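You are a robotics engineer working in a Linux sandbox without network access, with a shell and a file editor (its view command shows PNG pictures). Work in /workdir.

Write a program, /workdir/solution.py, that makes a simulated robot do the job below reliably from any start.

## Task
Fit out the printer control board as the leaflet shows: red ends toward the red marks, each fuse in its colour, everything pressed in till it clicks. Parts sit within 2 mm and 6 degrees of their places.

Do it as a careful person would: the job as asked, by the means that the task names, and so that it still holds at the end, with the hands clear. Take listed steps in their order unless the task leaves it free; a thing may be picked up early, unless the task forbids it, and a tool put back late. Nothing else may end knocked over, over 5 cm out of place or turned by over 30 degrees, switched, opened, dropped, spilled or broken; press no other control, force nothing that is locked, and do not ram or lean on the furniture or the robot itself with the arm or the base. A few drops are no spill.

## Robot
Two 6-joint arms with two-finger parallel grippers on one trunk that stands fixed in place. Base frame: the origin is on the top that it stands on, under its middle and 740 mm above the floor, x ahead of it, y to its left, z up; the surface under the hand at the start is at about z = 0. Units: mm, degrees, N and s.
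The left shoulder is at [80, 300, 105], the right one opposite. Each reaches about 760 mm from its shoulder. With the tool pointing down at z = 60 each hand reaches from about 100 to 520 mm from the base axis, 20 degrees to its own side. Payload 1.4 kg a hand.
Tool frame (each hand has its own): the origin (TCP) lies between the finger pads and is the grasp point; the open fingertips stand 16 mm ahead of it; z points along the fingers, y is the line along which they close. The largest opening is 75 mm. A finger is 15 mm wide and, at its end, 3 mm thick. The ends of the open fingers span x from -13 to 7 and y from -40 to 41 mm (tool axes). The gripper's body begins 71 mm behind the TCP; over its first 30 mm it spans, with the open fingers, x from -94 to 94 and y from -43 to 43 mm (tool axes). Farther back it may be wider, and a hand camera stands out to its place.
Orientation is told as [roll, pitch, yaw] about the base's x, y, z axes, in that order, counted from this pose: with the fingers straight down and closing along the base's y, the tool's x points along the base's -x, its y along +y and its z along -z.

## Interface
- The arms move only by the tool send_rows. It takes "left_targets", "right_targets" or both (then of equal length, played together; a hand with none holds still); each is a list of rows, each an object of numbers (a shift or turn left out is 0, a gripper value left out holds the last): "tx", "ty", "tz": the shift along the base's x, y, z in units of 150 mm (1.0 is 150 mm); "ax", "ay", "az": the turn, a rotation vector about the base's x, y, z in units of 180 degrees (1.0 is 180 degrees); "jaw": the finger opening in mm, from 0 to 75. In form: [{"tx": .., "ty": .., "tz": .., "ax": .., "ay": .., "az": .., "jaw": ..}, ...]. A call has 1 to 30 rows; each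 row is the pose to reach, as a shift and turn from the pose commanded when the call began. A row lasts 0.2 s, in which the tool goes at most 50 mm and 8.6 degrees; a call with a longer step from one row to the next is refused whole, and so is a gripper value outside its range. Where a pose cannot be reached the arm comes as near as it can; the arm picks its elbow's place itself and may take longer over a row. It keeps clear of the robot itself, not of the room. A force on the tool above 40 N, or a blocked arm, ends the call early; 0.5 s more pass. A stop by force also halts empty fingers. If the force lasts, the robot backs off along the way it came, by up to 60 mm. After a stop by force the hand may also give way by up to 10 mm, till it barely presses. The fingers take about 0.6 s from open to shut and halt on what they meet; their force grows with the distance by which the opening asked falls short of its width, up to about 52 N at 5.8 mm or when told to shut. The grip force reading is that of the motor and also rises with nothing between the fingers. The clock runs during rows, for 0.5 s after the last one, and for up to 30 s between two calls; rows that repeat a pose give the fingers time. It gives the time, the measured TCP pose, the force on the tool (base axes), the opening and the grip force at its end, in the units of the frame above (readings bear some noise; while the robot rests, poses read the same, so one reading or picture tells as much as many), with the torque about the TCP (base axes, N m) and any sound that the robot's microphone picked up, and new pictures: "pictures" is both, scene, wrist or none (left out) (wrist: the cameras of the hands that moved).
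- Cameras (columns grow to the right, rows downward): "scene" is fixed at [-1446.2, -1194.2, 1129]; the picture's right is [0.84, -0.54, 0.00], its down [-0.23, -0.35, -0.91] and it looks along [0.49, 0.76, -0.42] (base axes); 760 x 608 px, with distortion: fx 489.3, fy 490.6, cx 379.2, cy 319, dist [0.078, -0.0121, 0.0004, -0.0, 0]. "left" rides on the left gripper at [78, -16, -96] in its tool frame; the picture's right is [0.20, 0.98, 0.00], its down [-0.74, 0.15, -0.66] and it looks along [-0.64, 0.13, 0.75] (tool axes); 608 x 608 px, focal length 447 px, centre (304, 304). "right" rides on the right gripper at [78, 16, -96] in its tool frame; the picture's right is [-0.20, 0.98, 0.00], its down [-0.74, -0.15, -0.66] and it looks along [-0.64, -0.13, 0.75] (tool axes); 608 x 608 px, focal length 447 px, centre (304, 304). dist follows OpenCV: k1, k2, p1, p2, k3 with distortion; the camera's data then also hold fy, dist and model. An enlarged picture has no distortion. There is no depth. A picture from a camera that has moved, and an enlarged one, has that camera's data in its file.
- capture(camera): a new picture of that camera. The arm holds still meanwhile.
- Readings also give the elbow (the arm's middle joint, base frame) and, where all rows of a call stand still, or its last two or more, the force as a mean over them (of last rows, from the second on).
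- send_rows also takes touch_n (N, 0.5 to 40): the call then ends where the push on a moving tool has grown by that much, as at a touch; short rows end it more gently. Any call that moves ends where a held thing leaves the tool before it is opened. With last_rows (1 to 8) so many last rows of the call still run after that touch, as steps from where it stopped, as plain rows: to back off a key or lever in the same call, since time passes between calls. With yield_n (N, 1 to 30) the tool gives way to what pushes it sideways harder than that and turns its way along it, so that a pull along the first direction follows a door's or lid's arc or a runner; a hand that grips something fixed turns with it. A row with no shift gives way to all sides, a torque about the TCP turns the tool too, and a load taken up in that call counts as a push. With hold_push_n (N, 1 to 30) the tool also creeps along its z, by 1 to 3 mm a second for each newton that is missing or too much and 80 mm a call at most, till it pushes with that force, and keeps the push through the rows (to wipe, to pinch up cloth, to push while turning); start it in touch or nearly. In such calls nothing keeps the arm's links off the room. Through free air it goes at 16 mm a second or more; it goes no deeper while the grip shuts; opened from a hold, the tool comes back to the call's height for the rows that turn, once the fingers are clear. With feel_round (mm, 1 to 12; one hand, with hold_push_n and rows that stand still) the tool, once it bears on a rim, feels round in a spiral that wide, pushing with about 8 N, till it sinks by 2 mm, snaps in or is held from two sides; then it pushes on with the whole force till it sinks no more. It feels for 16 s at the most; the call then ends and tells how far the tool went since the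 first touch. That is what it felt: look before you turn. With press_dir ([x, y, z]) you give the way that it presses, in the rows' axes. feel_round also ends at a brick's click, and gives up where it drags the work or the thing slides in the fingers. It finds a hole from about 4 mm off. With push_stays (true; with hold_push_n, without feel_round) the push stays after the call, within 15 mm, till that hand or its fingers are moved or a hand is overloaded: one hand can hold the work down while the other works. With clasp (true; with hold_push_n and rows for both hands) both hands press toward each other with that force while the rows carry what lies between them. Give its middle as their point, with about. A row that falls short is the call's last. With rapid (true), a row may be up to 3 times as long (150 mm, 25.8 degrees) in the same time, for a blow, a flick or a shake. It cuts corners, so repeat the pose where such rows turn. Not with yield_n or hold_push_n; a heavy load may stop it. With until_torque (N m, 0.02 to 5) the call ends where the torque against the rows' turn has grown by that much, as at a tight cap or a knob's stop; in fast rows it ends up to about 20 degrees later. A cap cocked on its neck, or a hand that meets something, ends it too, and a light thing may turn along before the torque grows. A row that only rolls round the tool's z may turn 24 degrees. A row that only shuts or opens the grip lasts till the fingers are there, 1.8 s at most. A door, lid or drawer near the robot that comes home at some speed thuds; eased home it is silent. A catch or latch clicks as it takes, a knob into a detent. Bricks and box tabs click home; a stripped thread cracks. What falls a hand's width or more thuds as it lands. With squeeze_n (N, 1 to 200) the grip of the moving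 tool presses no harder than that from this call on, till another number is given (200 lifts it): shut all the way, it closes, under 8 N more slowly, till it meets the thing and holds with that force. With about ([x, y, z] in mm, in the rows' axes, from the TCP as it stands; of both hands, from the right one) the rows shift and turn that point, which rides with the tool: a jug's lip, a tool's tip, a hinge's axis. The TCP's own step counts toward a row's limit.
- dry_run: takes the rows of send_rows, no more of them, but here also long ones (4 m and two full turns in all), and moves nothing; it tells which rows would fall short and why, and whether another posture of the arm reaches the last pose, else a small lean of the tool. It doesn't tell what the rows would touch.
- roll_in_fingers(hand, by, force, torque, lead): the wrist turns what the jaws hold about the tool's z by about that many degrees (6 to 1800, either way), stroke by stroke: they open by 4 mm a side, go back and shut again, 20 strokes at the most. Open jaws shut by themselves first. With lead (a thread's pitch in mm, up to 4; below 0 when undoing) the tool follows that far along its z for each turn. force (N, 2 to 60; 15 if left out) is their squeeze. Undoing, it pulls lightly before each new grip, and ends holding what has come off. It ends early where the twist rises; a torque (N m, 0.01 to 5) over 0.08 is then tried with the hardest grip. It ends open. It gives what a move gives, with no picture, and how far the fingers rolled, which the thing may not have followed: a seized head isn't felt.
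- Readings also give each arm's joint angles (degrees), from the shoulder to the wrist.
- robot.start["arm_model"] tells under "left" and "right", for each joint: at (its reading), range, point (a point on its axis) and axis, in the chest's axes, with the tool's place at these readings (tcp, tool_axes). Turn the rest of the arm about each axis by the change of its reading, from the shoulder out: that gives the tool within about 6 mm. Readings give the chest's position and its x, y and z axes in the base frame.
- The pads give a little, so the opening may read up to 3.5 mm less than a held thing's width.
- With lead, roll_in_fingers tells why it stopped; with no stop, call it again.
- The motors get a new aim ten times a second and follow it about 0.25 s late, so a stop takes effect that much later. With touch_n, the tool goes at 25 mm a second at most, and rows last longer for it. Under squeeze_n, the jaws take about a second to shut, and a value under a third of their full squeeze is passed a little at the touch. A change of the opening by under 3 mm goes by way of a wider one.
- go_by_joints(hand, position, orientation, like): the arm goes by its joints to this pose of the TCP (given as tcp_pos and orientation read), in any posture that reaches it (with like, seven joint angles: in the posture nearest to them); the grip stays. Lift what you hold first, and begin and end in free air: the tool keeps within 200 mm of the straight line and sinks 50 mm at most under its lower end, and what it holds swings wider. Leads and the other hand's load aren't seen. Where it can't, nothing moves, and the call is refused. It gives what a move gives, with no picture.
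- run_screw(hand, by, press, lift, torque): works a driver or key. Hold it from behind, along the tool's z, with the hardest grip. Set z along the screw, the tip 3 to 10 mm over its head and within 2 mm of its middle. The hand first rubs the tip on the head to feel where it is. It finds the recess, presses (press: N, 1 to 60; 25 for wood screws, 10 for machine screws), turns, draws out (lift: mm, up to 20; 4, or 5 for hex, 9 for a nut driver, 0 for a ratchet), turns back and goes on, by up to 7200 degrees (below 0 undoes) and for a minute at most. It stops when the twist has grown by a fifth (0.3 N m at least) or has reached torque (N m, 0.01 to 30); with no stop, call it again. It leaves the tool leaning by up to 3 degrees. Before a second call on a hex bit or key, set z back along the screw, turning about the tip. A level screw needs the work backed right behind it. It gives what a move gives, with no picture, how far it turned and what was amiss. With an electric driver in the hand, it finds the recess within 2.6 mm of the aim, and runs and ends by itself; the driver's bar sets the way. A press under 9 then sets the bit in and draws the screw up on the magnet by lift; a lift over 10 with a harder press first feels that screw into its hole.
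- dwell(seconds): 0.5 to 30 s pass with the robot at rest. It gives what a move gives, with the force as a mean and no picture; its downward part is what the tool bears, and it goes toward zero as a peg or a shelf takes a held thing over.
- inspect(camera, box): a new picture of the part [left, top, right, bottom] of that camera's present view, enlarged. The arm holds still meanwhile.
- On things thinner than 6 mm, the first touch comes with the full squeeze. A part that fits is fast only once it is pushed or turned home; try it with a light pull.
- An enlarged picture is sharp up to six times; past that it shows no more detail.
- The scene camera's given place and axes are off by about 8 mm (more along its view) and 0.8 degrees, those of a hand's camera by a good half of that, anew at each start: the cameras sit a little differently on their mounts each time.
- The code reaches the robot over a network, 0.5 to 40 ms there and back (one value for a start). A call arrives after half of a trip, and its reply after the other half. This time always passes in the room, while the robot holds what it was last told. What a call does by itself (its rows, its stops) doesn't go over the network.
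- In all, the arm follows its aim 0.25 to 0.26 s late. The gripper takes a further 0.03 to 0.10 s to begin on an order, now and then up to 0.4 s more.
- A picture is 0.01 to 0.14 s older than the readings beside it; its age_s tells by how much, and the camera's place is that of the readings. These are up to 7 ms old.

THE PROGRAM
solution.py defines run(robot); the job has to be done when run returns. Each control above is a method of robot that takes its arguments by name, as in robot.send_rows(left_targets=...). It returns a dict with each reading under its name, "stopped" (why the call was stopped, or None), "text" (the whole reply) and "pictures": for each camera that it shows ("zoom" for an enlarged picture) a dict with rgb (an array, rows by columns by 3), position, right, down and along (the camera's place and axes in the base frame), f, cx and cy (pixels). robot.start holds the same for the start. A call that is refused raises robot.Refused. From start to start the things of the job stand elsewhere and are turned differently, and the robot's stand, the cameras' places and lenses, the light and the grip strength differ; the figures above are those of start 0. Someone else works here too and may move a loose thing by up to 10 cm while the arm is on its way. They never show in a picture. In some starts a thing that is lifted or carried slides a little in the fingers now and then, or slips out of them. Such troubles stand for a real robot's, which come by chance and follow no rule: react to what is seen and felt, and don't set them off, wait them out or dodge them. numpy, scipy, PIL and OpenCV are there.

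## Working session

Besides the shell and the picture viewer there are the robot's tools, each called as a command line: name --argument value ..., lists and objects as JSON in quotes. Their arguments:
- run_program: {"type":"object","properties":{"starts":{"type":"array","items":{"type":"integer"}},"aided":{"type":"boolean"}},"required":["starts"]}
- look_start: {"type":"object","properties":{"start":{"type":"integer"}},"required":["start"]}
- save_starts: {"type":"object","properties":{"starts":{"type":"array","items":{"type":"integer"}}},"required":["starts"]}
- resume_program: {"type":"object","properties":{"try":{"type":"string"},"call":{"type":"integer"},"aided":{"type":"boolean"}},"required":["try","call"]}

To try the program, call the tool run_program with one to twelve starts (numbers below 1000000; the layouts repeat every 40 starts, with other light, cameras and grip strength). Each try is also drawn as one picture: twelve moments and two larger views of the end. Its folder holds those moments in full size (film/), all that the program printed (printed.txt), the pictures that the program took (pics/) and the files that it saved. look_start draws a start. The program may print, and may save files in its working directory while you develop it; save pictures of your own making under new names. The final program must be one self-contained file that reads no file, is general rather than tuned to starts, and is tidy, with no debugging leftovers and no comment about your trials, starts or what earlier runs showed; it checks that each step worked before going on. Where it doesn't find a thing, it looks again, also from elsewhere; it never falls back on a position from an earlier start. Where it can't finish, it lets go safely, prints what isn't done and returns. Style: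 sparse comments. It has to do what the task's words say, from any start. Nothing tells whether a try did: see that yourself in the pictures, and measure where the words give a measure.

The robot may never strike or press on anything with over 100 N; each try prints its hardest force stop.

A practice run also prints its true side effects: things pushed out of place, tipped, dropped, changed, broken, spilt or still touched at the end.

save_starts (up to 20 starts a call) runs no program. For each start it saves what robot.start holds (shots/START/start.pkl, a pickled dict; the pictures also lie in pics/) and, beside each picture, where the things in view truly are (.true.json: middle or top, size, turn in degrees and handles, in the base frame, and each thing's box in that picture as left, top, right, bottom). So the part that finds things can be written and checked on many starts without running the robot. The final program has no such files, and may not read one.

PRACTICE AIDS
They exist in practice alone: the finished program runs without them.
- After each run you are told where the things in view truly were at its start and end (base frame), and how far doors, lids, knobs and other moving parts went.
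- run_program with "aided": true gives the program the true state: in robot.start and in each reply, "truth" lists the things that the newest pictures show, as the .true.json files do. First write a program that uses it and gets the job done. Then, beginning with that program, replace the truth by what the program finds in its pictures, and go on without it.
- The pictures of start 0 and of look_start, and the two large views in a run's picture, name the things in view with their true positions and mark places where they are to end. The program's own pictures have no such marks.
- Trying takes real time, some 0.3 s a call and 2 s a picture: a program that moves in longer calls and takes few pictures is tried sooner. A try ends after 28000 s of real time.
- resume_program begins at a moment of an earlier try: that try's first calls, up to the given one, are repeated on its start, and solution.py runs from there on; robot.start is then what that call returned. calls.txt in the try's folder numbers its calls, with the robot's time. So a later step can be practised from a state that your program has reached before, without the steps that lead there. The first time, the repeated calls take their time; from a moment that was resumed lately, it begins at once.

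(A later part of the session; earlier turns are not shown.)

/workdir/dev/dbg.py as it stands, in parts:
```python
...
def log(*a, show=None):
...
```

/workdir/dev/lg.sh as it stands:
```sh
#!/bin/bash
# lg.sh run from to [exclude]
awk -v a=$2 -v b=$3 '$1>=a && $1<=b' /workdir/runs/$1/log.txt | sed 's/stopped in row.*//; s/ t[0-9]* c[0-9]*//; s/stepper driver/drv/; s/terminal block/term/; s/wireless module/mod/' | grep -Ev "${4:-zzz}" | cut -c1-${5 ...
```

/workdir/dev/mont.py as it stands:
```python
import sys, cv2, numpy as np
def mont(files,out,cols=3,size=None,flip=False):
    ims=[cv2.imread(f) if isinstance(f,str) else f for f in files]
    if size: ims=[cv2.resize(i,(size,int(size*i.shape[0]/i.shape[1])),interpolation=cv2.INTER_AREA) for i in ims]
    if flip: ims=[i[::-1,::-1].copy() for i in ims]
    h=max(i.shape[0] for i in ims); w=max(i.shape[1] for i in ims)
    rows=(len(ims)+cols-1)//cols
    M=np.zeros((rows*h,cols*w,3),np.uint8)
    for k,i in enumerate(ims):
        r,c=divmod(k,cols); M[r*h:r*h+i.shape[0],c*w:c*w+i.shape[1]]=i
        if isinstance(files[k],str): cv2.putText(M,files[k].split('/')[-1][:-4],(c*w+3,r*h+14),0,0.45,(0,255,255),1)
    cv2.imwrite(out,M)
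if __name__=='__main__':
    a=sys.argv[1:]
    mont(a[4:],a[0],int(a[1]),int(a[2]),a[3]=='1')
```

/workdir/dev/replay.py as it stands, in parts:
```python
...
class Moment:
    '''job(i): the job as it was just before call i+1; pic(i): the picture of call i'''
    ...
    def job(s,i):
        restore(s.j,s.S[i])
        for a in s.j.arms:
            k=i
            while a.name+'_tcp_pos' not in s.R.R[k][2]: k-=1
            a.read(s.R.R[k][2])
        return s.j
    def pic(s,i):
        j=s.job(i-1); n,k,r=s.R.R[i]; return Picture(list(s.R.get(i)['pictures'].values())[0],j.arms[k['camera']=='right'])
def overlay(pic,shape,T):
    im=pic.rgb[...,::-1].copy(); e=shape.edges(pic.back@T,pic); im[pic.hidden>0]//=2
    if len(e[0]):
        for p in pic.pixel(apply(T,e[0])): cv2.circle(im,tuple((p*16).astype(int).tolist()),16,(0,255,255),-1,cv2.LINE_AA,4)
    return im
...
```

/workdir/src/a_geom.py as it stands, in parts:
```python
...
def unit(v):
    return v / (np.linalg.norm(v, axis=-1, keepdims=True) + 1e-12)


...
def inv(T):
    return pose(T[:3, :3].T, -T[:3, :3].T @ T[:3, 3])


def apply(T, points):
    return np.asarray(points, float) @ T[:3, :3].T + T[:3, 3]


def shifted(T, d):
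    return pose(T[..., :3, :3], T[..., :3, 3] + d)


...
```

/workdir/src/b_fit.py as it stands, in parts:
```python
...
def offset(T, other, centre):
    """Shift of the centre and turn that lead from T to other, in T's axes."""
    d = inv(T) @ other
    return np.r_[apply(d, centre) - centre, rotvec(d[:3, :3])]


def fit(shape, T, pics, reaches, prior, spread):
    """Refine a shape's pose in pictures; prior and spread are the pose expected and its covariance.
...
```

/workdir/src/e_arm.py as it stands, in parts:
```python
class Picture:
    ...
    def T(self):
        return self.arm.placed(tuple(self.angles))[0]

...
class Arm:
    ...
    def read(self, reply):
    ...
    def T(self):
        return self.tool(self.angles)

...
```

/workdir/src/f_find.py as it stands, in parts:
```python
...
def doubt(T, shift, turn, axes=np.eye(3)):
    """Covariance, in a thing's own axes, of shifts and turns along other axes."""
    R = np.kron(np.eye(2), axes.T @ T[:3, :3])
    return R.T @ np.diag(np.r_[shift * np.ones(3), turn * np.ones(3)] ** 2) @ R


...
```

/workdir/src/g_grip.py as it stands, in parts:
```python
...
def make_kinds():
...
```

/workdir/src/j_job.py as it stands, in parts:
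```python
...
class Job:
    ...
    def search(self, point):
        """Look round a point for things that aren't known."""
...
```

View /tmp/m.jpg

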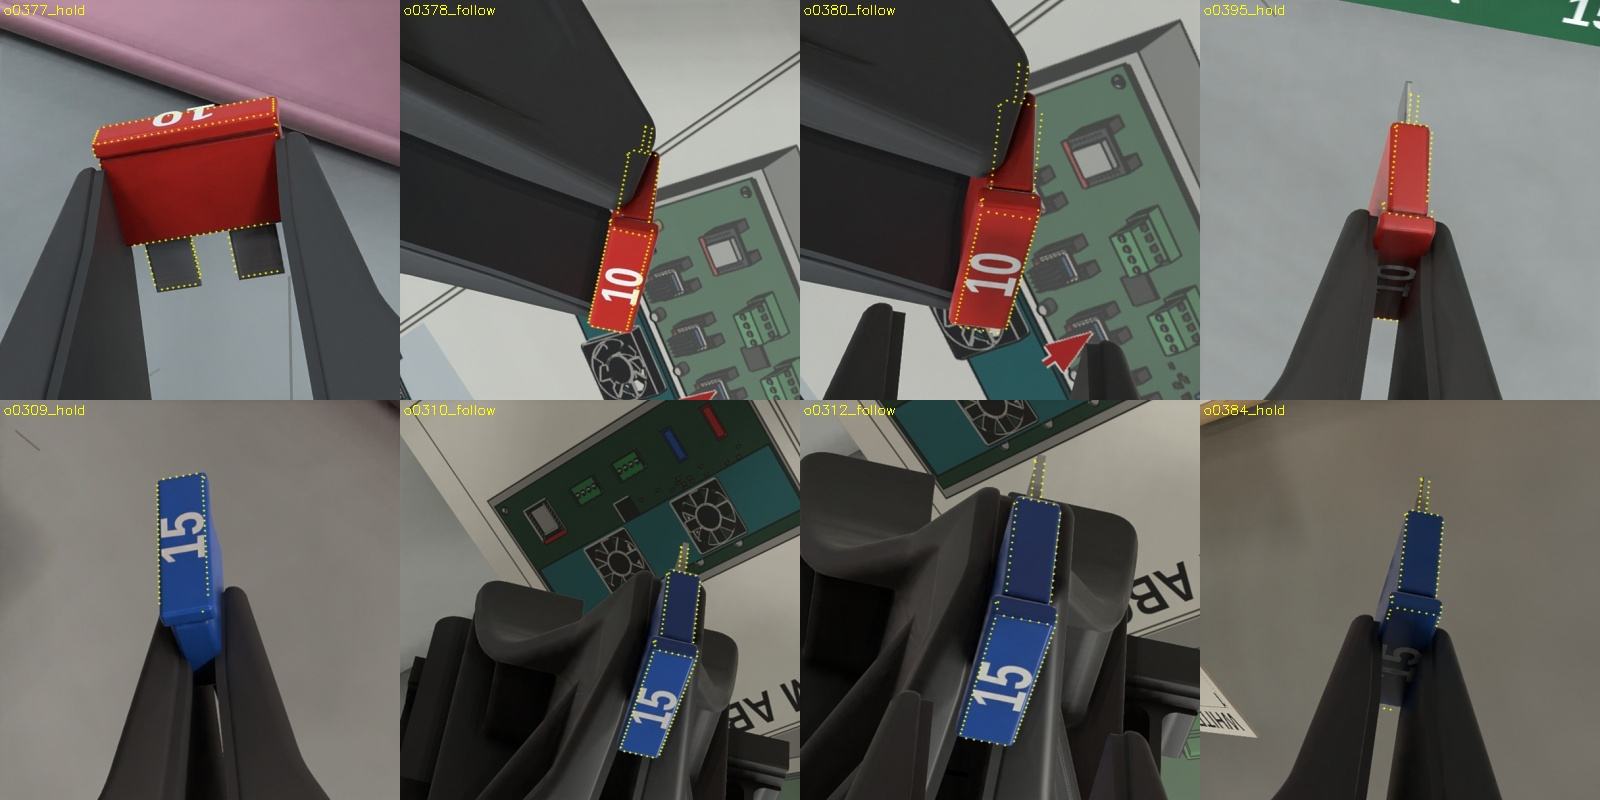

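```bash
cd /workdir/dev && cat > an_pass.py <<'EOF'
import glob,re,sys
for g in sys.argv[1:]:
  for d in sorted(glob.glob('/workdir/runs/'+g)):
    L=open(d+'/log.txt').read().split('\n')
    for i,l in enumerate(L):
        if 'STEP pass' in l:
            h=L[i-1].split(); w=re.search(r'hold (.*?) ([\d.]+) \[',L[i-1]); out=[d.split('/')[-1][-3:]+':'+l.split()[0],w[1][:8],w[2],' '.join(l.split()[-2:])]
            n=0
            for m in L[i+1:i+90]:
                if 'STEP pass' in m or 'PICK' in m: break
                if ' follow ' in m: v=re.search(r'\[(.*?)\] ([\d.]+)',m); x=[float(a) for a in v[1].split()]; out.append('f%.1f/%s'%(sum(a*a for a in x[:3])**.5,v[2]))
                if ' grasp ' in m: out.append('g'+re.search(r'([\d.]+) [\d.]+ \[',m)[1])
                if 'SETBACK' in m: out.append('FAIL'); break
                if ' pushed ' in m: n+=1
                if ' home ' in m: out.append('tries %d home %s'%(n,re.search(r'\[.*?\]',m)[0]))
            print(*out)
EOF
python an_pass.py '035_*' '038_*' '040_*'
```

```text
t44:390 blue fus 17.80 7.15 10 f4.9/0.71 f0.8/0.63 g3.80 tries 1 home [ 2.3 1.8 -5.2]
t44:456 red fuse 18.00 7.66 0 f8.1/0.63 f2.0/0.65 g4.20 tries 1 home [-0.6 -2.1 3.5]
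t44:563 wireless 21.50 8.14 9 f10.1/0.23 FAIL
t44:574 wireless 21.50 12.99 13 f6.8/0.65 f0.7/0.64 g25.90 tries 1 home [-2. -0.5 -1.7]
t49:301 stepper  20.10 6.79 0 f8.0/0.72 f1.0/0.72 g9.40 tries 1 home [ 0.1 0.1 -0.9]
t49:345 blue fus 17.60 7.58 5 f5.1/0.72 f0.5/0.72 g4.20 tries 1 home [-4.6 2.3 0.2]
t49:388 red fuse 17.80 8.08 6 f2.8/0.58 f0.4/0.57 g4.20 FAIL
t49:659 wireless 21.30 6.00 1 f5.0/0.64 f0.6/0.60 g25.70 tries 1 home [-1.5 -1.5 -2. ]
t54:241 stepper  19.60 7.02 6 f4.2/0.76 f0.4/0.66 g9.20 tries 1 home [ 0.1 0.4 -1.7]
t54:391 stepper  19.90 7.52 2 f6.5/0.75 f2.7/0.75 g9.20 tries 1 home [ 0.9 -0.8 -1.7] f3.2/0.49 f2.4/0.36 FAIL
t54:474 blue fus 18.10 8.73 13 f0.9/0.63 f1.2/0.61 g4.50 tries 1 home [-0.3 2.2 -2.9]
t54:530 red fuse 17.70 8.71 18 f2.1/0.73 f1.1/0.67 g4.20 tries 1 home [ 0.3 0.7 -1.7]
t76:294 stepper  19.50 6.94 6 f2.7/0.66 f2.1/0.61 g8.90 tries 1 home [-0.9 -0.1 -0.6]
t76:347 blue fus 17.50 8.89 13 f6.1/0.60 f1.1/0.67 g4.00 tries 1 home [ 1.2 -0. -3.1] f4.3/0.90 f1.1/0.78
t76:404 red fuse 17.60 7.16 13 f4.9/0.63 f0.8/0.62 g4.30 tries 1 home [-0.4 0.2 -1.4]
t40:341 blue fus 17.90 7.02 2 f3.0/0.66 f1.0/0.67 g4.40 tries 1 home [ 0.3 0.6 -1.8]
t40:404 red fuse 18.00 7.00 1 f4.3/0.67 f0.8/0.66 g4.30 tries 1 home [ 1. -1.4 -0.8]
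t42:349 blue fus 17.70 7.24 1 f1.9/0.73 f1.3/0.70 g4.50 tries 1 home [-0.4 -0.9 -0.7]
t42:392 red fuse 18.00 13.34 95 f5.3/0.80 f0.8/0.80 g17.90
t42:407 red fuse 17.90 7.13 0 f3.6/0.76 f1.0/0.75 g4.40 tries 1 home [ 0.7 -1.8 -1.5]
t52:589 red fuse 18.00 8.95 13 f5.1/0.78 f1.0/0.78 g0.10 FAIL
t52:609 red fuse 17.90 12.55 18 f4.5/0.59 f0.5/0.61 g3.90 tries 1 home [-0.4 0.2 -1.9]
t55:374 blue fus 17.60 6.98 0 f5.0/0.66 f1.2/0.62 g4.00 tries 1 home [-0.4 0.1 -3.1]
t55:439 red fuse 18.80 8.51 18 f4.3/0.79 f2.8/0.68 g4.30 tries 1 home [ 0.8 0.2 -1.9]
t55:514 terminal 19.20 7.26 38 f9.6/0.79 f0.7/0.77 g11.90 tries 1 home [ 0. -0.7 -2.2]
t55:613 fan brid 3.20 6.00 0 FAIL
t55:623 fan brid 3.20 9.15 1 f3.4/0.79 f0.4/0.80 g43.50 tries 1 home [ 0.1 0. -2.3]
t63:339 red fuse 18.30 8.84 10 f8.7/0.65 f0.5/0.64 g4.10 tries 2 home [-0.8 -0.1 -1.1]
t63:420 terminal 19.10 8.12 5 f10.0/0.83 f1.2/0.84 g12.00 tries 1 home [-0.9 0.5 -0.4]
t66:320 blue fus 17.70 7.32 5 f5.5/0.71 f0.4/0.63 g4.20 tries 1 home [-0.2 0.5 -1.2] f2.5/0.80 f1.1/0.57 FAIL
t66:440 red fuse 17.70 7.20 5 f7.3/0.70 f0.1/0.72 g4.20 tries 1 home [-1.3 -0.8 -1.4]
t66:516 terminal 19.40 7.32 13 f4.0/0.78 f0.6/0.76 g12.30 tries 1 home [-0.4 -0.3 -1.5]
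t71:295 stepper  19.50 7.00 0 f7.0/0.71 f0.9/0.62 g9.30 tries 1 home [ 0.3 0.1 -1.2]
t71:353 blue fus 17.70 8.21 9 f2.2/0.81 f2.1/0.81 g4.20 tries 1 home [ 0.6 0.2 -2.2]
t71:395 red fuse 17.60 8.74 10 f3.4/0.61 f0.7/0.51 g4.00 tries 1 home [-0.4 -1.5 -2.3]
t74:429 blue fus 17.80 6.97 5 f5.7/0.75 f1.2/0.74 g4.50 tries 1 home [ 0.3 0.7 -0.9]
t74:472 red fuse 17.80 8.64 25 f6.3/0.89 f3.5/0.85 g4.20 FAIL
t74:505 red fuse 4.20 15.34 60 f8.5/0.67 f0.5/0.64 g18.00
t74:522 red fuse 18.00 8.11 8 f10.6/0.68 f0.4/0.42 g4.30 tries 1 home [-0.9 -3.9 0.8]
103:292 blue fus 17.50 6.93 0 f9.6/0.73 f1.4/0.67 g4.40 tries 1 home [-0.8 0.5 -1.7]
103:358 red fuse 17.60 6.99 0 f6.4/0.73 f0.8/0.66 g4.20 tries 1 home [ 0.4 0.1 -1.9]
103:432 terminal 19.10 7.99 5 f3.9/0.87 f0.4/0.88 g12.40 tries 1 home [-0.1 -0.5 -1.5]
104:288 blue fus 2.70 8.43 8 f4.4/0.79 f5.3/0.90 g10.10 FAIL
104:305 blue fus 2.60 12.39 9 f9.8/0.91 f1.2/0.90 g9.30 FAIL
104:325 blue fus 2.80 15.52 9 f8.3/0.93 f0.8/0.90 g8.20 FAIL
104:347 blue fus 2.90 20.40 9 f10.4/0.90 f0.7/0.93 g8.20 FAIL
104:366 blue fus 2.50 23.24 27 f10.1/0.88 f1.5/0.90 g4.10 tries 1 home [-0.4 2.6 -0.9]
104:410 red fuse 17.80 7.19 0 f7.0/0.69 f1.4/0.66 g4.10 tries 2 home [ 0.4 1.1 -0.4]
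t83:347 blue fus 17.80 7.00 0 f2.5/0.71 f0.7/0.71 g4.30 tries 1 home [ 1. 1.1 -1.9]
t83:430 red fuse 17.70 9.51 27 f2.6/0.68 f0.9/0.71 g4.30 tries 1 home [-0.8 -0.3 -1.6]
t86:304 blue fus 17.90 8.77 19 f7.4/0.73 f2.0/0.80 g4.10 tries 1 home [ 0.2 0.7 -1.2]
t92:349 blue fus 18.00 7.01 1 FAIL
t92:356 blue fus 18.00 11.43 1 FAIL
t92:386 blue fus 17.80 7.07 1 f4.0/0.70 f1.3/0.65 g4.60 tries 1 home [-1.1 -1.1 -0.8]
t92:451 red fuse 17.60 7.09 1 f6.0/0.73 f1.1/0.67 g4.10 tries 1 home [-1.3 -1.2 0.9]
t93:302 blue fus 17.50 6.93 0 f2.9/0.84 f0.9/0.75 g4.30 tries 1 home [-3.2 -3.2 -5.6] f2.7/0.93 f1.2/0.86
t93:374 red fuse 17.90 9.01 9 f4.7/0.44 f1.2/0.61 g4.40 FAIL
t94:181 stepper  19.80 9.39 20 f5.1/0.70 f1.0/0.62 g9.20 tries 1 home [-0.4 -0.1 -1.7]
t94:347 stepper  19.90 7.54 2 f7.2/0.70 f0.7/0.67 g9.00 tries 1 home [ 0.1 -0.5 -2. ] f2.1/0.75 f1.6/0.80
t94:416 blue fus 17.80 6.85 5 f2.1/0.64 f0.7/0.64 g4.20 tries 1 home [ 0.6 -0.4 -1.9]
t94:459 red fuse 17.60 7.19 1 f1.6/0.75 f1.4/0.73 g4.30 tries 1 home [ 1. -0.9 -2.4]
t95:299 blue fus 17.70 7.08 0 f6.4/0.68 f0.8/0.66 g4.10 tries 1 home [-1.8 -0.2 2.4]
t95:360 red fuse 17.80 7.11 0 f6.1/0.71 f0.9/0.67 g4.20 tries 1 home [-2.2 -0.6 2.4]
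t95:428 terminal 19.50 9.83 41 f4.9/0.49 f0.7/0.53 g11.60 FAIL
```

```bash
cd /workdir/runs && f(){ d=$(ls -d 0[34]*_start$1 | tail -1); n=$(awk -v a=$2 '$1>a && $4=="aim"{print p; exit} $4=="hold"{p=$1}' $d/log.txt); printf "%s/o%04d_hold.jpg " $d $n; }; F="$(f 44 390) $(f 44 456) $(f 49 345) $(f 93 302) $(f 95 299) $(f 95 360) $(f 103 292) $(f 94 416)"; echo $F; python /workdir/dev/mont.py /tmp/m.jpg 4 480 0 $F
```

```text
035_start44/o0413_hold.jpg 035_start44/o0479_hold.jpg 035_start49/o0367_hold.jpg 040_start93/o0324_hold.jpg 040_start95/o0322_hold.jpg 040_start95/o0380_hold.jpg 040_start103/o0313_hold.jpg 040_start94/o0437_hold.jpg
```

View /tmp/m.jpg

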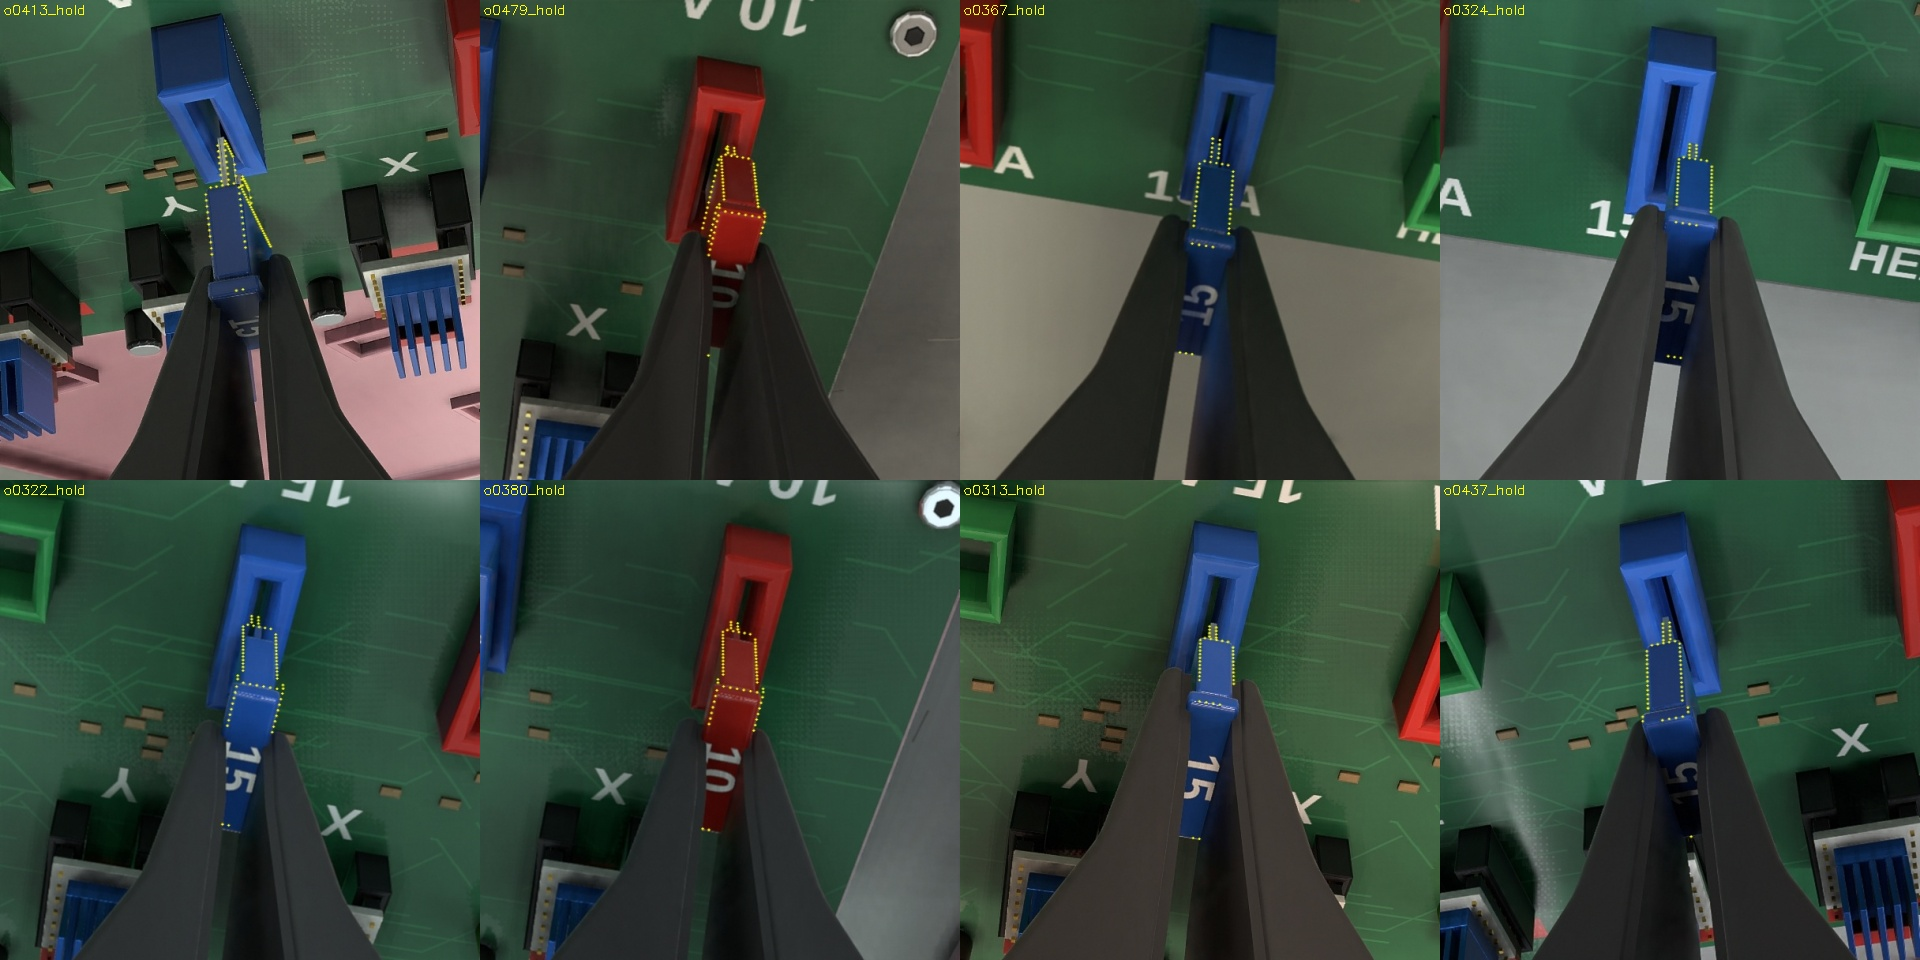

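```bash
cd /workdir/dev && export OMP_NUM_THREADS=1 && cat > an_hold.py <<'EOF'
import os
from replay import *
# error of the believed hold along the camera ray, through its history, against the seated pose
D=[]
for g in sys.argv[1:]:
  for d in sorted(glob.glob('/workdir/runs/'+g)):
    M=Moment(os.path.basename(d)); L=[l.split() for l in open(d+'/log.txt')]
    last=None
    for l in L:
        if l[3]=='grasp': last=int(l[0]); holds=[]
        if l[3]=='hold' and last: holds.append(int(l[0]))
        if l[3]=='home':
            i=int(l[0]); j=M.job(i); arm=[a for a in j.arms if a.held][0]; kind=arm.held.kind
            if 'fuse' not in kind.name: continue
            e=np.array([float(x) for x in re.search(r'\[(.*?)\]',' '.join(l))[1].split()])+[0,0,1.6]
            true=shifted(arm.held.T,-arm.T[:3,:3].T@e); c=apply(true,kind.shape.centre); r=unit(c-arm.mount[:3,3]); side=np.cross(r,Y); a=j.arms.index(arm); out=[]
            for k in [last+1]+holds:
                h=M.S[k]['arms'][a][3]
                if h: v=apply(h[2],kind.shape.centre)-c; out.append(v@r)
            D.append((os.path.basename(d),last,holds,a,true)); print(os.path.basename(d),i,arm.held.grip,' '.join('%.1f'%x for x in out[:7]))
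pickle.dump(D,open('/tmp/holds.pkl','wb'))
EOF
python an_hold.py '035_*' '038_*' '040_*'
```

```text
Traceback (most recent call last):
  File "/workdir/dev/an_hold.py", line 13, in <module>
    i=int(l[0]); j=M.job(i); arm=[a for a in j.arms if a.held][0]; kind=arm.held.kind
                                 ~~~~~~~~~~~~~~~~~~~~~~~~~~~~~^^^
IndexError: list index out of range
```

```bash
cd /workdir/dev && export OMP_NUM_THREADS=1 && sed -i 's/j=M.job(i); arm/j=M.job(i-1); arm/' an_hold.py && python an_hold.py '035_*' '038_*' '040_*'
```

```text
035_start44 418 10 -1.8 1.2 2.9 3.7
035_start44 485 0 0.4 -4.6 -5.1 -5.5
035_start49 371 5 -4.3 -4.4 -4.6 -5.1
035_start49 446 6 0.2 0.1 0.4 0.2 0.2 -0.4 -1.0
035_start54 500 13 -0.5 0.8 1.9 2.5
035_start54 553 18 -3.1 -1.9 -0.9 -0.3
035_start76 375 13 -10.0 0.7 1.3 1.6
035_start76 432 13 -3.1 -1.8 -1.0 -0.5
038_start40 366 2 -1.7 -1.2 -0.6 -0.2
038_start40 429 1 -1.2 -1.2 -1.3 -1.3
038_start42 375 1 0.5 -0.3 -1.0 -1.3
038_start42 432 0 -0.5 -0.6 -0.8 -1.0
038_start52 637 18 -2.6 -1.4 -0.2 0.2
038_start55 399 0 -2.7 1.1 0.9 0.9
038_start55 468 18 1.5 1.3 1.0 0.8
038_start63 377 10 -1.0 -1.0 -0.9 -0.9 -0.9
038_start66 349 5 -1.9 -1.0 -0.5 -0.4
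038_start66 468 5 -2.5 -1.7 -1.3 -1.2
038_start71 378 9 -0.7 -0.1 0.2 0.6
038_start71 419 10 -4.8 -2.8 -1.4 -0.8
038_start74 455 5 -4.7 -2.8 -1.5 -1.0
038_start74 550 8 -3.4 -3.1 -2.5 -2.5
040_start103 320 0 -1.9 -1.0 -0.3 -0.4
040_start103 383 0 -0.1 0.2 0.3 0.5
040_start104 394 27 -1.8 -2.2 -2.4 -2.5
040_start104 445 0 -0.4 -1.8 -2.1 -2.0 -1.6
040_start83 372 0 0.8 0.0 -0.3 -0.6
040_start83 455 27 1.0 0.7 0.7 0.5
040_start86 331 19 -2.1 -1.2 -0.8 -0.7
040_start92 414 1 -0.1 -0.9 -1.4 -1.6
040_start92 482 1 -0.7 -1.8 -2.6 -3.0
040_start93 331 0 4.2 4.8 5.3 5.6
040_start93 535 9 2.2 2.8 4.1 5.0 5.6 6.5 6.5
040_start94 441 5 -1.7 -0.9 -0.4 -0.0
040_start94 485 1 -1.3 -0.6 -0.1 0.2
040_start95 325 0 -2.8 -4.1 -4.3 -4.3
040_start95 384 0 -1.8 -4.2 -4.6 -4.6
```

```bash
cd /workdir/dev && export OMP_NUM_THREADS=1 && cat > an_hold2.py <<'EOF'
import os
from replay import *
os.makedirs('/tmp/h2',exist_ok=True); os.chdir('/tmp/h2'); fs=[]
for d,last,holds,a,true in pickle.load(open('/tmp/holds.pkl','rb')):
    if d[4:]+':%d'%last not in sys.argv[1:] and d[4:] not in sys.argv[1:]: continue
    M=Moment(d); i=holds[1]; pic=M.pic(i); arm=M.j.arms[a]; kind=arm.held.kind; c=apply(true,kind.shape.centre); r=unit(c-arm.mount[:3,3]); out=[]
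    for s in(-6,-3,0,3,6):
        prior=arm.T@shifted(arm.held.T,r*(s-(apply(arm.held.T,kind.shape.centre)-c)@r))
        T,sp,f=fit(kind.shape,prior,[pic],kind.reaches,prior,doubt(prior,(4,.3,4),(1.2,6,1),arm.T[:3,:3]))
        out.append('%5.1f/%.2f/%4.1f'%((apply(inv(arm.T)@T,kind.shape.centre)-c)@r,f,offset(true,inv(arm.T)@T,c)[3]))
        if s==0: fn='%s_%d.jpg'%(d[9:],i); cv2.imwrite(fn,overlay(pic,kind.shape,T)[100:500,150:450]); fs.append(fn)
    print(d,last,*out)
ims=[cv2.imread(f) for f in fs[:10]]; ims+=[ims[0]*0]*(10-len(ims)); cv2.imwrite('/tmp/m.jpg',cv2.resize(np.vstack([np.hstack(ims[:5]),np.hstack(ims[5:])]),None,fx=1.3,fy=1.3))
EOF
python an_hold2.py start44 start49 start93 start95 start92
```

```text
035_start44 403  -5.1/0.79/-0.5  -2.4/0.76/-0.4   0.2/0.77/-0.8   2.9/0.78/-0.9   5.6/0.77/-0.9
035_start44 468  -6.1/0.88/ 0.0  -3.4/0.88/-0.6  -0.7/0.87/-1.3   2.1/0.89/-0.2   4.8/0.74/-0.7
035_start49 357  -5.0/0.77/ 3.3  -2.2/0.86/-0.8  -1.0/0.85/-1.7   0.1/0.86/-2.2   4.4/0.72/ 0.4
035_start49 398  -4.4/0.78/ 8.4  -2.2/0.78/ 7.4   1.4/0.86/ 3.5   2.9/0.86/ 4.3   4.9/0.86/ 6.3
040_start92 398  -5.8/0.69/-0.2  -2.8/0.68/ 0.3   0.2/0.68/ 1.0   3.1/0.68/-1.2   6.1/0.67/-0.6
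040_start92 465  -5.9/0.84/-1.3  -3.1/0.84/-2.0  -0.3/0.82/-1.7   2.4/0.82/-2.9   5.3/0.82/-3.4
040_start93 314  -5.3/0.72/ 2.6  -1.0/0.84/ 1.1   0.2/0.82/ 1.4   1.8/0.82/ 1.5   6.3/0.70/-0.1
040_start93 389  -5.0/0.62/ 4.1  -1.9/0.59/ 6.9   1.4/0.66/ 3.9   4.5/0.63/ 0.6   6.0/0.62/-0.2
040_start95 312  -6.3/0.68/ 0.5  -3.4/0.74/-0.4  -0.7/0.79/-1.0   1.0/0.85/-1.1   4.1/0.82/-2.0
040_start95 370  -6.2/0.81/ 0.2  -3.5/0.81/-0.3  -0.5/0.87/-1.0   1.1/0.87/-0.7   4.3/0.82/-0.7
```

View /tmp/m.jpg

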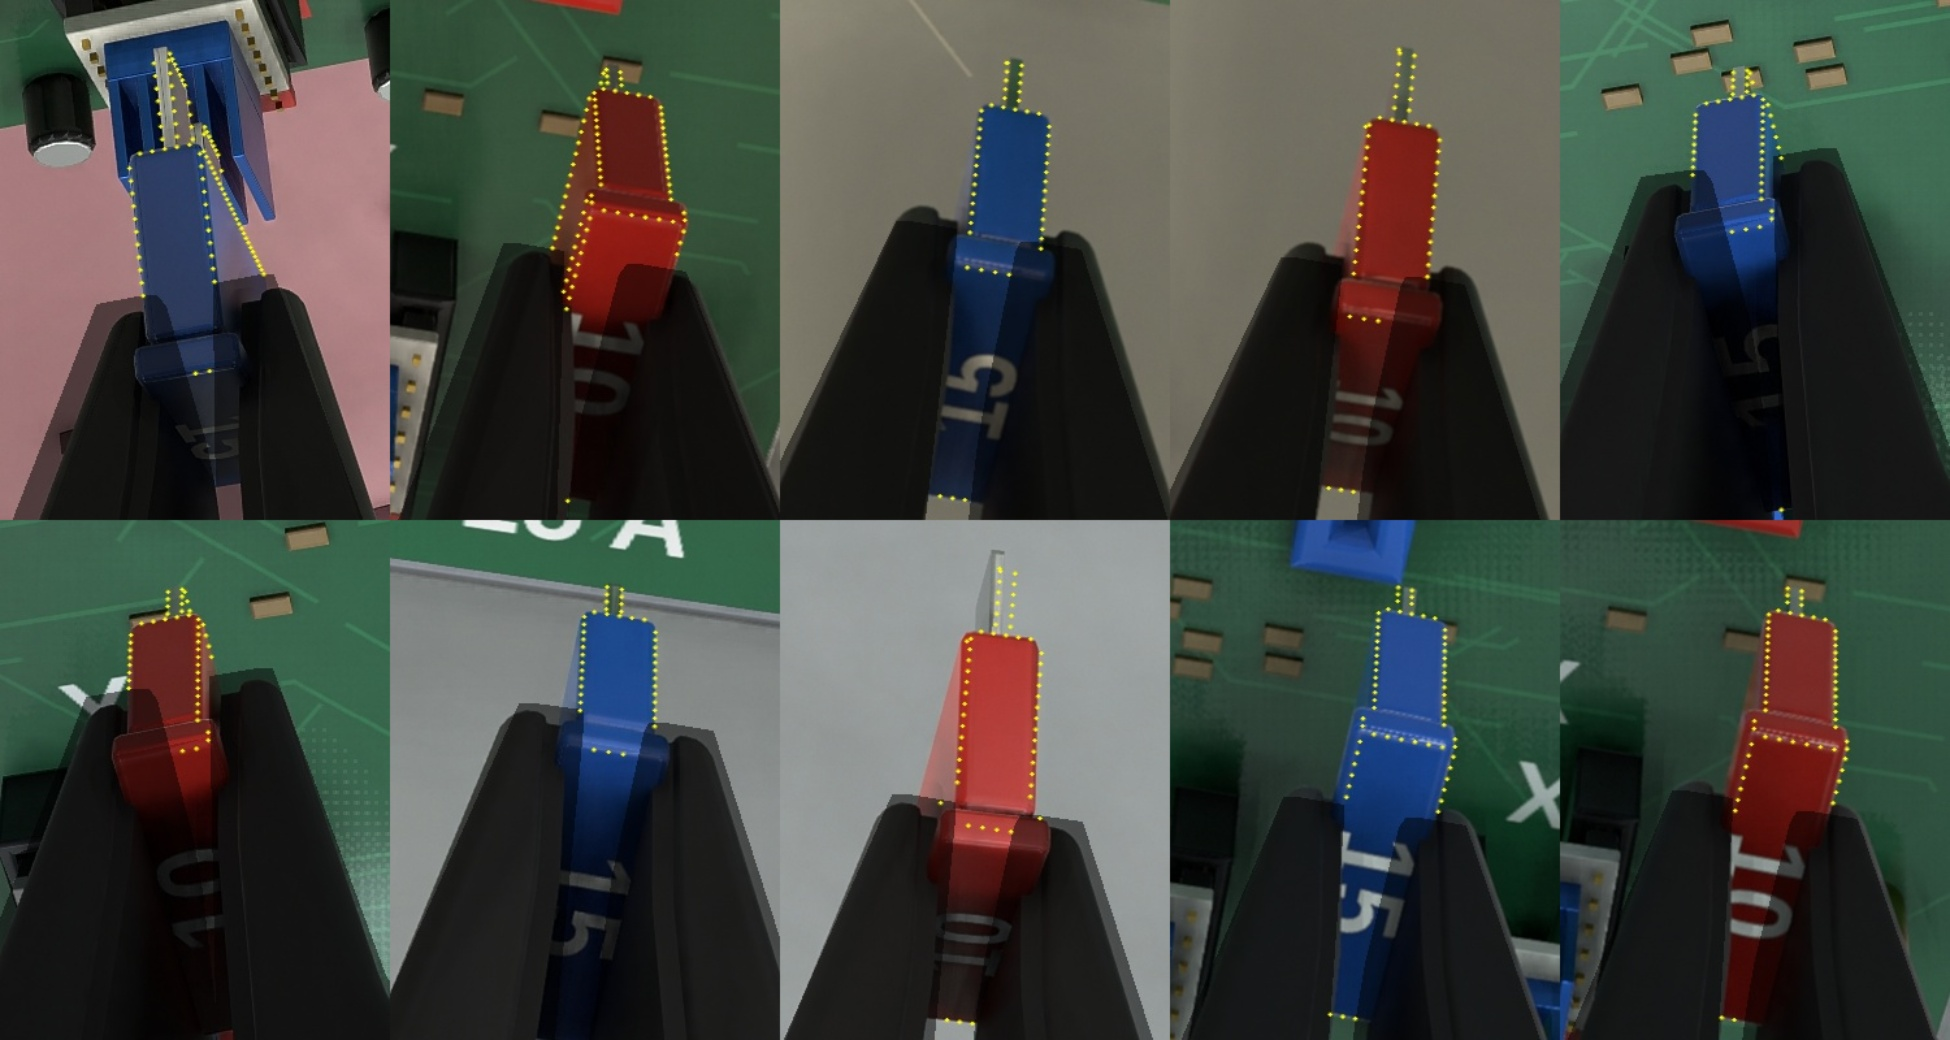

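```bash
cd /workdir/dev && export OMP_NUM_THREADS=1 && cat > an_mid.py <<'EOF'
import os
from replay import *
K=make_kinds()
for g in sys.argv[1:]:
  for d in sorted(glob.glob('/workdir/runs/'+g)):
    S={}
    with open(d+'/states.pkl','rb') as f:
        try:
            while True: i,st=pickle.load(f); S[i]=st
        except EOFError: pass
    L=[l.split() for l in open(d+'/log.txt')]; out=[[],[]]; new=False
    for l in L:
        if l[3]=='grasp': new=True
        if l[3]=='hold' and new and int(l[0]) in S:
            new=False
            for a in(0,1):
                h=S[int(l[0])]['arms'][a][3]
                if h and h[1]<len(K[h[0]].grips): out[a].append('%s%.0f:%.2f'%(K[h[0]].name[0],K[h[0]].widths[h[1]],apply(h[2]@K[h[0]].grips[h[1]],12*Z)[1]))
    print(os.path.basename(d)[9:],'L',*out[0],'| R',*out[1])
EOF
python an_mid.py '035_*' '038_start[467]*' '040_*' | cut -c1-210; sed -n '30,94p' ../src/d_kin.py | tail -48
```

```text
44 L s10:0.54 s10:0.56 s10:0.54 s10:0.60 s10:-0.05 b19:0.24 r19:0.28 r5:0.14 t13:0.65 t20:0.64 w27:0.48 f44:0.53 | R b5:0.44 r19:0.18 w23:0.24
49 L s10:0.27 s10:0.34 s10:0.29 s10:0.30 s18:1.01 s21:0.30 b5:0.15 r5:0.10 w27:0.30 | R s10:0.24 b19:0.21 r19:0.16 t13:0.20 t20:0.14 w23:0.19 f44:0.14
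54 L s10:-0.23 s18:-0.22 s18:-0.35 s21:-0.27 s18:-0.24 s10:-0.25 s22:-0.39 s21:-0.22 b5:4.68 r5:-0.21 | R s10:0.50 s10:0.44 b5:0.22 r19:0.15 t13:0.39 t13:0.36 w27:0.42 f44:0.35
76 L s10:-0.08 s10:-0.05 s10:-0.05 s18:-0.05 s18:-0.08 s21:0.04 b5:-0.17 r5:-0.21 t13:-0.05 | R s10:-0.18 b19:-0.28 r19:-0.19 t13:-0.34 w13:-0.29 f44:-0.24
40 L s10:-0.31 s10:-0.30 s10:-0.30 s10:-0.29 s10:-0.28 b5:-0.11 r5:-6.65 r19:-0.15 | R b19:-0.01 r5:-0.03 t13:0.03 t13:0.03 w13:0.05 f44:0.03
42 L s10:-0.44 s10:-0.42 s10:-0.45 s10:-0.43 s10:-0.61 s10:-0.41 b19:-0.24 r19:-0.30 w27:-0.42 | R b5:-0.16 r5:-0.04 t20:-0.09 t20:-0.09 f44:-0.15
63 L s18:0.14 s10:0.02 s18:0.12 s18:0.13 r5:0.04 t13:0.09 t13:0.02 | R s10:0.08 r19:0.01 t20:0.01 w27:0.05 f44:-0.00
66 L s10:-0.06 s18:-0.02 s18:-0.00 s18:-0.07 s10:-0.03 b5:-0.16 r5:-0.14 t20:-0.01 f44:-0.06 | R b5:-7.05 b19:-0.01 r19:0.02 t13:0.07 t13:0.08 w27:0.08
71 L s10:-0.27 s10:-0.25 s10:-0.17 s18:-0.24 s18:-0.20 s10:-0.26 b5:-0.13 r19:-0.12 t13:-0.14 | R s21:0.02 b19:0.10 r5:0.35 t13:-0.11 w13:-0.21 f44:-0.06
74 L s10:-0.29 s10:-0.47 s10:-0.28 s10:-0.26 s18:0.78 s10:-0.29 b5:5.16 b5:-0.31 r5:-0.00 r5:-0.10 t13:-0.23 t13:-0.27 f44:-0.37 | R b19:-0.02 r19:-0.03 r19:0.04 w27:-0.04 f44:0.00
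103 L s18:-0.32 s18:0.77 s10:-0.40 s18:-0.31 b5:-0.13 r5:-0.07 t13:-0.30 t13:-0.33 | R s10:0.26 b19:0.33 r19:0.22 r19:0.17 t20:0.29 w27:0.22 f44:0.24
104 L s10:0.10 s10:0.14 s10:0.12 s10:0.16 b5:0.07 r5:0.05 t13:0.19 w27:0.21 | R s10:-0.10 b5:0.13 b5:0.06 b5:0.05 b5:0.05 b5:0.07 r19:0.20 t13:0.43 w27:0.21 f44:0.50
83 L s10:-0.15 s10:-0.07 s10:-0.07 s10:-0.09 b5:0.10 r5:-0.01 | R s10:0.40 b19:0.23 b19:0.18 r19:0.20 t13:0.41 t13:0.34 w13:0.03 w27:0.43 f44:0.35
86 L s10:-0.25 s10:-0.21 s10:-0.48 s10:-0.29 s18:-0.20 b5:-0.16 | R s10:0.89 b19:0.29 r19:0.21
92 L s10:0.03 s10:-0.28 s10:-0.12 s10:-0.06 s10:-0.14 b19:-0.19 b19:-0.06 r19:-0.07 | R b19:0.12 b5:-0.16 r19:0.03 r5:-0.18 t13:0.01 t13:-0.09 w27:-0.05 f44:0.04
93 L s10:-0.61 s10:-0.81 s10:-0.80 s10:-0.77 s10:-0.78 b5:-0.13 r5:-0.27 | R b19:0.29 r19:0.35 t13:0.43 t13:0.36 w27:0.56 f44:0.31
94 L s10:-0.40 s18:-0.42 s21:-0.40 s18:-0.32 s10:-0.42 s21:-0.30 b19:-0.33 r19:-0.38 | R s10:0.33 s10:0.34 b5:0.14 r5:0.12 t13:0.25 t13:0.17 w27:0.23 f44:0.18
95 L s10:0.24 s10:0.24 s10:0.25 s10:0.36 s10:0.25 b5:0.03 r19:0.21 r5:0.05 t20:0.23 t13:0.28 f44:0.21 | R s10:-0.57 b19:0.01 b19:0.04 r19:0.04 t13:-0.05 t13:0.00 w13:0.10
    z = w[..., 2] + WRIST * np.sin(pitch)
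    fore = np.linalg.norm(FORE)
    stretch = (r * r + z * z - UPPER ** 2 - fore ** 2) / (2 * UPPER * fore)
    bend = np.arccos(np.clip(stretch, -1, 1))
    q2 = np.degrees(np.arctan2(r, z) - np.arctan2(fore * np.sin(bend), UPPER + fore * np.cos(bend)))
    q3 = np.degrees(bend + np.arctan2(FORE[2], FORE[0]))
    q = np.stack([-side * turn, q2, q3, np.degrees(pitch) + 90 - q2 - q3,
                  90 + side * np.degrees(np.arcsin(np.clip(M[..., 1, 0], -1, 1))),
                  -side * np.degrees(np.arctan2(-M[..., 1, 2], M[..., 1, 1]))], -1)
    return q, np.minimum(np.minimum(q - LOW, HIGH - q).min(-1), np.degrees(bend) - 15)


def finger_outlines(pic, tool, opening, sections=FINGER):
    """Convex outlines in the picture that together cover both fingers of a tool posed in the camera."""
    outlines = []
    for s in SIDES:
        corners = [[[x, s * (opening / 2 + y), z] for x in (x0, x1) for y in (inner, outer)]
                   for z, x0, x1, inner, outer in sections]
        uv = pic.project(apply(tool, corners)).astype(np.float32)
        outlines += [cv2.convexHull(uv[k:k + 2].reshape(-1, 2))[:, 0] for k in range(len(uv) - 1)]
    return outlines


def find_mount(pics, mount, opening):
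    """The camera's true pose in the tool frame, from the outline of the dark, open fingers."""
    light = cv2.GaussianBlur(np.max([p.rgb.max(2) for p in pics], 0).astype(np.float32), (0, 0), 0.7)
    level = cv2.threshold(light.astype(np.uint8), 0, 1, cv2.THRESH_OTSU)[0]
    dark = cv2.morphologyEx((light < 0.85 * level).astype(np.uint8), cv2.MORPH_OPEN, np.ones((3, 3)))
    edge = np.vstack([c[:, 0] for c in cv2.findContours(dark, cv2.RETR_LIST, cv2.CHAIN_APPROX_NONE)[0]])
    edge = edge[(edge[:, 1] > 150) & (edge[:, 1] < 380) & (edge[:, 0] > 8) & (edge[:, 0] < 600)][::2]
    slope = np.dstack([cv2.Sobel(light, cv2.CV_32F, 1, 0), cv2.Sobel(light, cv2.CV_32F, 0, 1)])
    across, ts = unit(slope[edge[:, 1], edge[:, 0]]), np.arange(-3, 3.1, 0.25)
    w = np.linalg.norm(sample(slope, edge[:, None] + ts[:, None] * across[:, None]), axis=2) ** 4 + 1e-9
    edge = edge + across * (w @ ts / w.sum(1))[:, None]

    def misfit(shift, points=edge):
        outside = []
        for outline in finger_outlines(pics[0], inv(shifted(mount, shift)), opening, FINGER[:5]):
            normal = unit(np.roll(outline, -1, 0) - outline)[:, ::-1] * [1, -1]
            outside.append((points @ normal.T - (outline * normal).sum(1)).max(1))
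        return np.min(outside, 0)

    shift = min(np.array(list(itertools.product(range(-15, 16, 5), range(-8, 9, 4), range(-18, 19, 6))), float),
                key=lambda t: np.minimum(np.abs(misfit(t, edge[::5])), 8).sum())
    for scale in (5, 2, 0.7):
        shift = least_squares(misfit, shift, loss="cauchy", f_scale=scale,
                              jac=lambda t: np.array([misfit(t + 0.02 * e) - misfit(t) for e in np.eye(3)]).T / 0.02).x
    return shifted(mount, shift), int((np.abs(misfit(shift)) < 1.5).sum())
```

```bash
cd /workdir/dev && ./lg.sh 040_start95 420 475 'tray|follow' 120; echo; ./lg.sh 040_start83 376 400 'tray|board' 120; echo;  ./lg.sh 040_start104 565 605 'tray' 120; cd ../runs; python /workdir/dev/mont.py /tmp/m.jpg 4 400 0 040_start83/o038[3-7]_follow.jpg 040_start104/o058[4-9]_board.jpg 040_start95/o045[0-3]_hold.jpg
```

```text
424 down [ 0.1 -0.7 0.9] None
425 grasp term 19.50 20.30 [ 0.7 -0.5 1. -0. 0. -0.1]
428 hold term 19.50 [-0.9 -0.2 0.9 -0.1 -0.9 0. ] 0.94
428 STEP pass left 9.83 41
431 hold term 19.50 [-0.1 0.1 0.1 0. 0.1 -0.2] 0.68
443 grasp term 11.60 13.10 [ 0.6 -0.7 -0.3 0. 0. -0. ]
447 hold term 11.60 [ 0.2 -0.1 -0.3 -0.2 -0.7 0.1] 0.19
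447 STEP seat right 1.37 [ 31. -30. 40.1]
449 hold term 11.60 [ 1.5 -0.4 -0.7 -1.1 -1.4 -0.1] 0.25
450 board [-0.1 -1. 0.2 -0.3 0.4 0.2] 0.89
453 hold term 11.60 [-5.1 -0.1 -3.3 -0.6 1.7 -0.1] 0.61
453 board [ 0.6 0.2 -0.2 0.1 -0.1 -0.2] 0.87
453 SETBACK the seat is out of reach with this grip (None None)
459 board [ 1.6 1.7 0. -0.5 -0.8 -0.7] 0.77
460 hold term 11.60 [ 0.2 0. -0.2 -0.1 -0.3 0. ] 0.90
460 STEP put right 4.00 [180. 0. 0.]
463 hold term 11.60 [ 0. -0. -0.1 -0.3 0.2 0. ] 0.91
465 put -1.06 
468 PICK term [179.2 0.2 10.5] left 0 13.10 0.00 [-0. -0. -1.]

377 confirm [ 0. 0. 0.1 0.3 -0.6 -0.4] 0.78
377 PICK red fuse [ 390. -241. 10.2] right 171 19.10 1.46 [ 0.5 0.2 -0.8]
380 follow red fuse [ 1.3 -1.8 1.8 -0.1 0.9 -1. ] 0.61 0.76
380 follow red fuse [ 1.3 -1.8 1.8 -0.1 0.9 -1. ] 0.61 0.76
382 follow red fuse [ 0.9 0.7 0.1 0.7 0.2 -1.5] 0.63 0.74
382 follow red fuse [ 0.9 0.7 0.1 0.7 0.2 -1.5] 0.63 0.74
386 follow red fuse [-0.7 -0. 0.2 0.3 0.4 -0.6] 0.61 0.72
386 follow red fuse [-0.7 -0. 0.2 0.3 0.4 -0.6] 0.61 0.72
386 down [-3.3 0.9 -1.2] 
387 grasp red fuse 0.20 19.10 [-5.9 -0.3 -2.1 -0.7 -1. 0.2]
388 SETBACK the fingers missed the red fuse (None None)
396 candidates (([ 392. -242.] {1}))
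399 recognise [ 390.3 -242.8 16. ] (red fuse 0.78)
399 identified [ 388.5 -239.2 8.7] (red fuse [-1. -0. 0.1] -23.77 0.78)
399 DRAG red fuse [ 388.5 -239.2 8.7] right [ 0. 0. -1.] 0.00 [ -4.2 -23.6 0. ]

565 felt  [-1.8 -0. -5.7] [ 1.1 -0.9 6.9]
568 hold mod 25.80 [ 0. 0. 0.2 -0. -1.2 0.1] 0.36
568 board [ 0.4 1.6 2.2 0.1 -1.6 0.7] 0.89
571 aim [ 0.1 -0.4 0.5 0.2 -0.1 0. ]
572 pushed  [-2.7 1.9 -3.8] [ 1.5 -1.9 -1.5]
573 felt  [-3.4 1.4 -7.2] [0.5 0.3 2.3]
576 hold mod 25.80 [ 0. 0. 0.2 -0. -1.4 0.1] 0.37
576 board [-0. 1.3 2.5 0. -1.7 1. ] 0.85
580 aim [-0.2 -0.3 0.4 -0.1 -0.2 -0. ]
581 pushed  [ 0.8 0.6 -6.8] [-1.1 -0.5 2. ]
582 felt  [ 5. 3.5 -18.7] [-3.9 -3.7 6.4]
585 hold mod 25.80 [-1.2 0. 0.7 -0.1 7.8 -0.3] 0.71
585 board [-4. 0.7 -1.1 0.2 -0. 1. ] 0.31
585 SETBACK the board is no longer where it was (None None)
591 board [-1. 4.1 -0.2 0. -0.4 1. ] 0.86
592 hold mod 25.80 [ 0. -0. 0. -0.1 0. 0.3] 0.88
592 STEP seat left 3.12 [ 74. -26. 41.1]
595 hold mod 25.80 [-0.2 0. 0.2 -0.1 -0.2 -0.2] 0.89
596 board [ 1.6 -1.9 -0.4 0.4 -0.5 0.4] 0.88
599 hold mod 25.80 [-0.1 0. 0.1 0. 0.1 -0. ] 0.50
599 board [ 0.3 -0. -0.1 0.1 0. 0.2] 0.88
600 aim [ 0.4 -0. -0. -0.4 0.3 0. ]
601 ! (heard: snap) 
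601 pushed click [-0.2 0.3 3.2] [-2.1 0.6 -6.9]
602 home [-0.3 0.3 0.2] [ 1. -0.7 14.2]
604 let go 32.20 [-0.9 -0.1 1.8]
```

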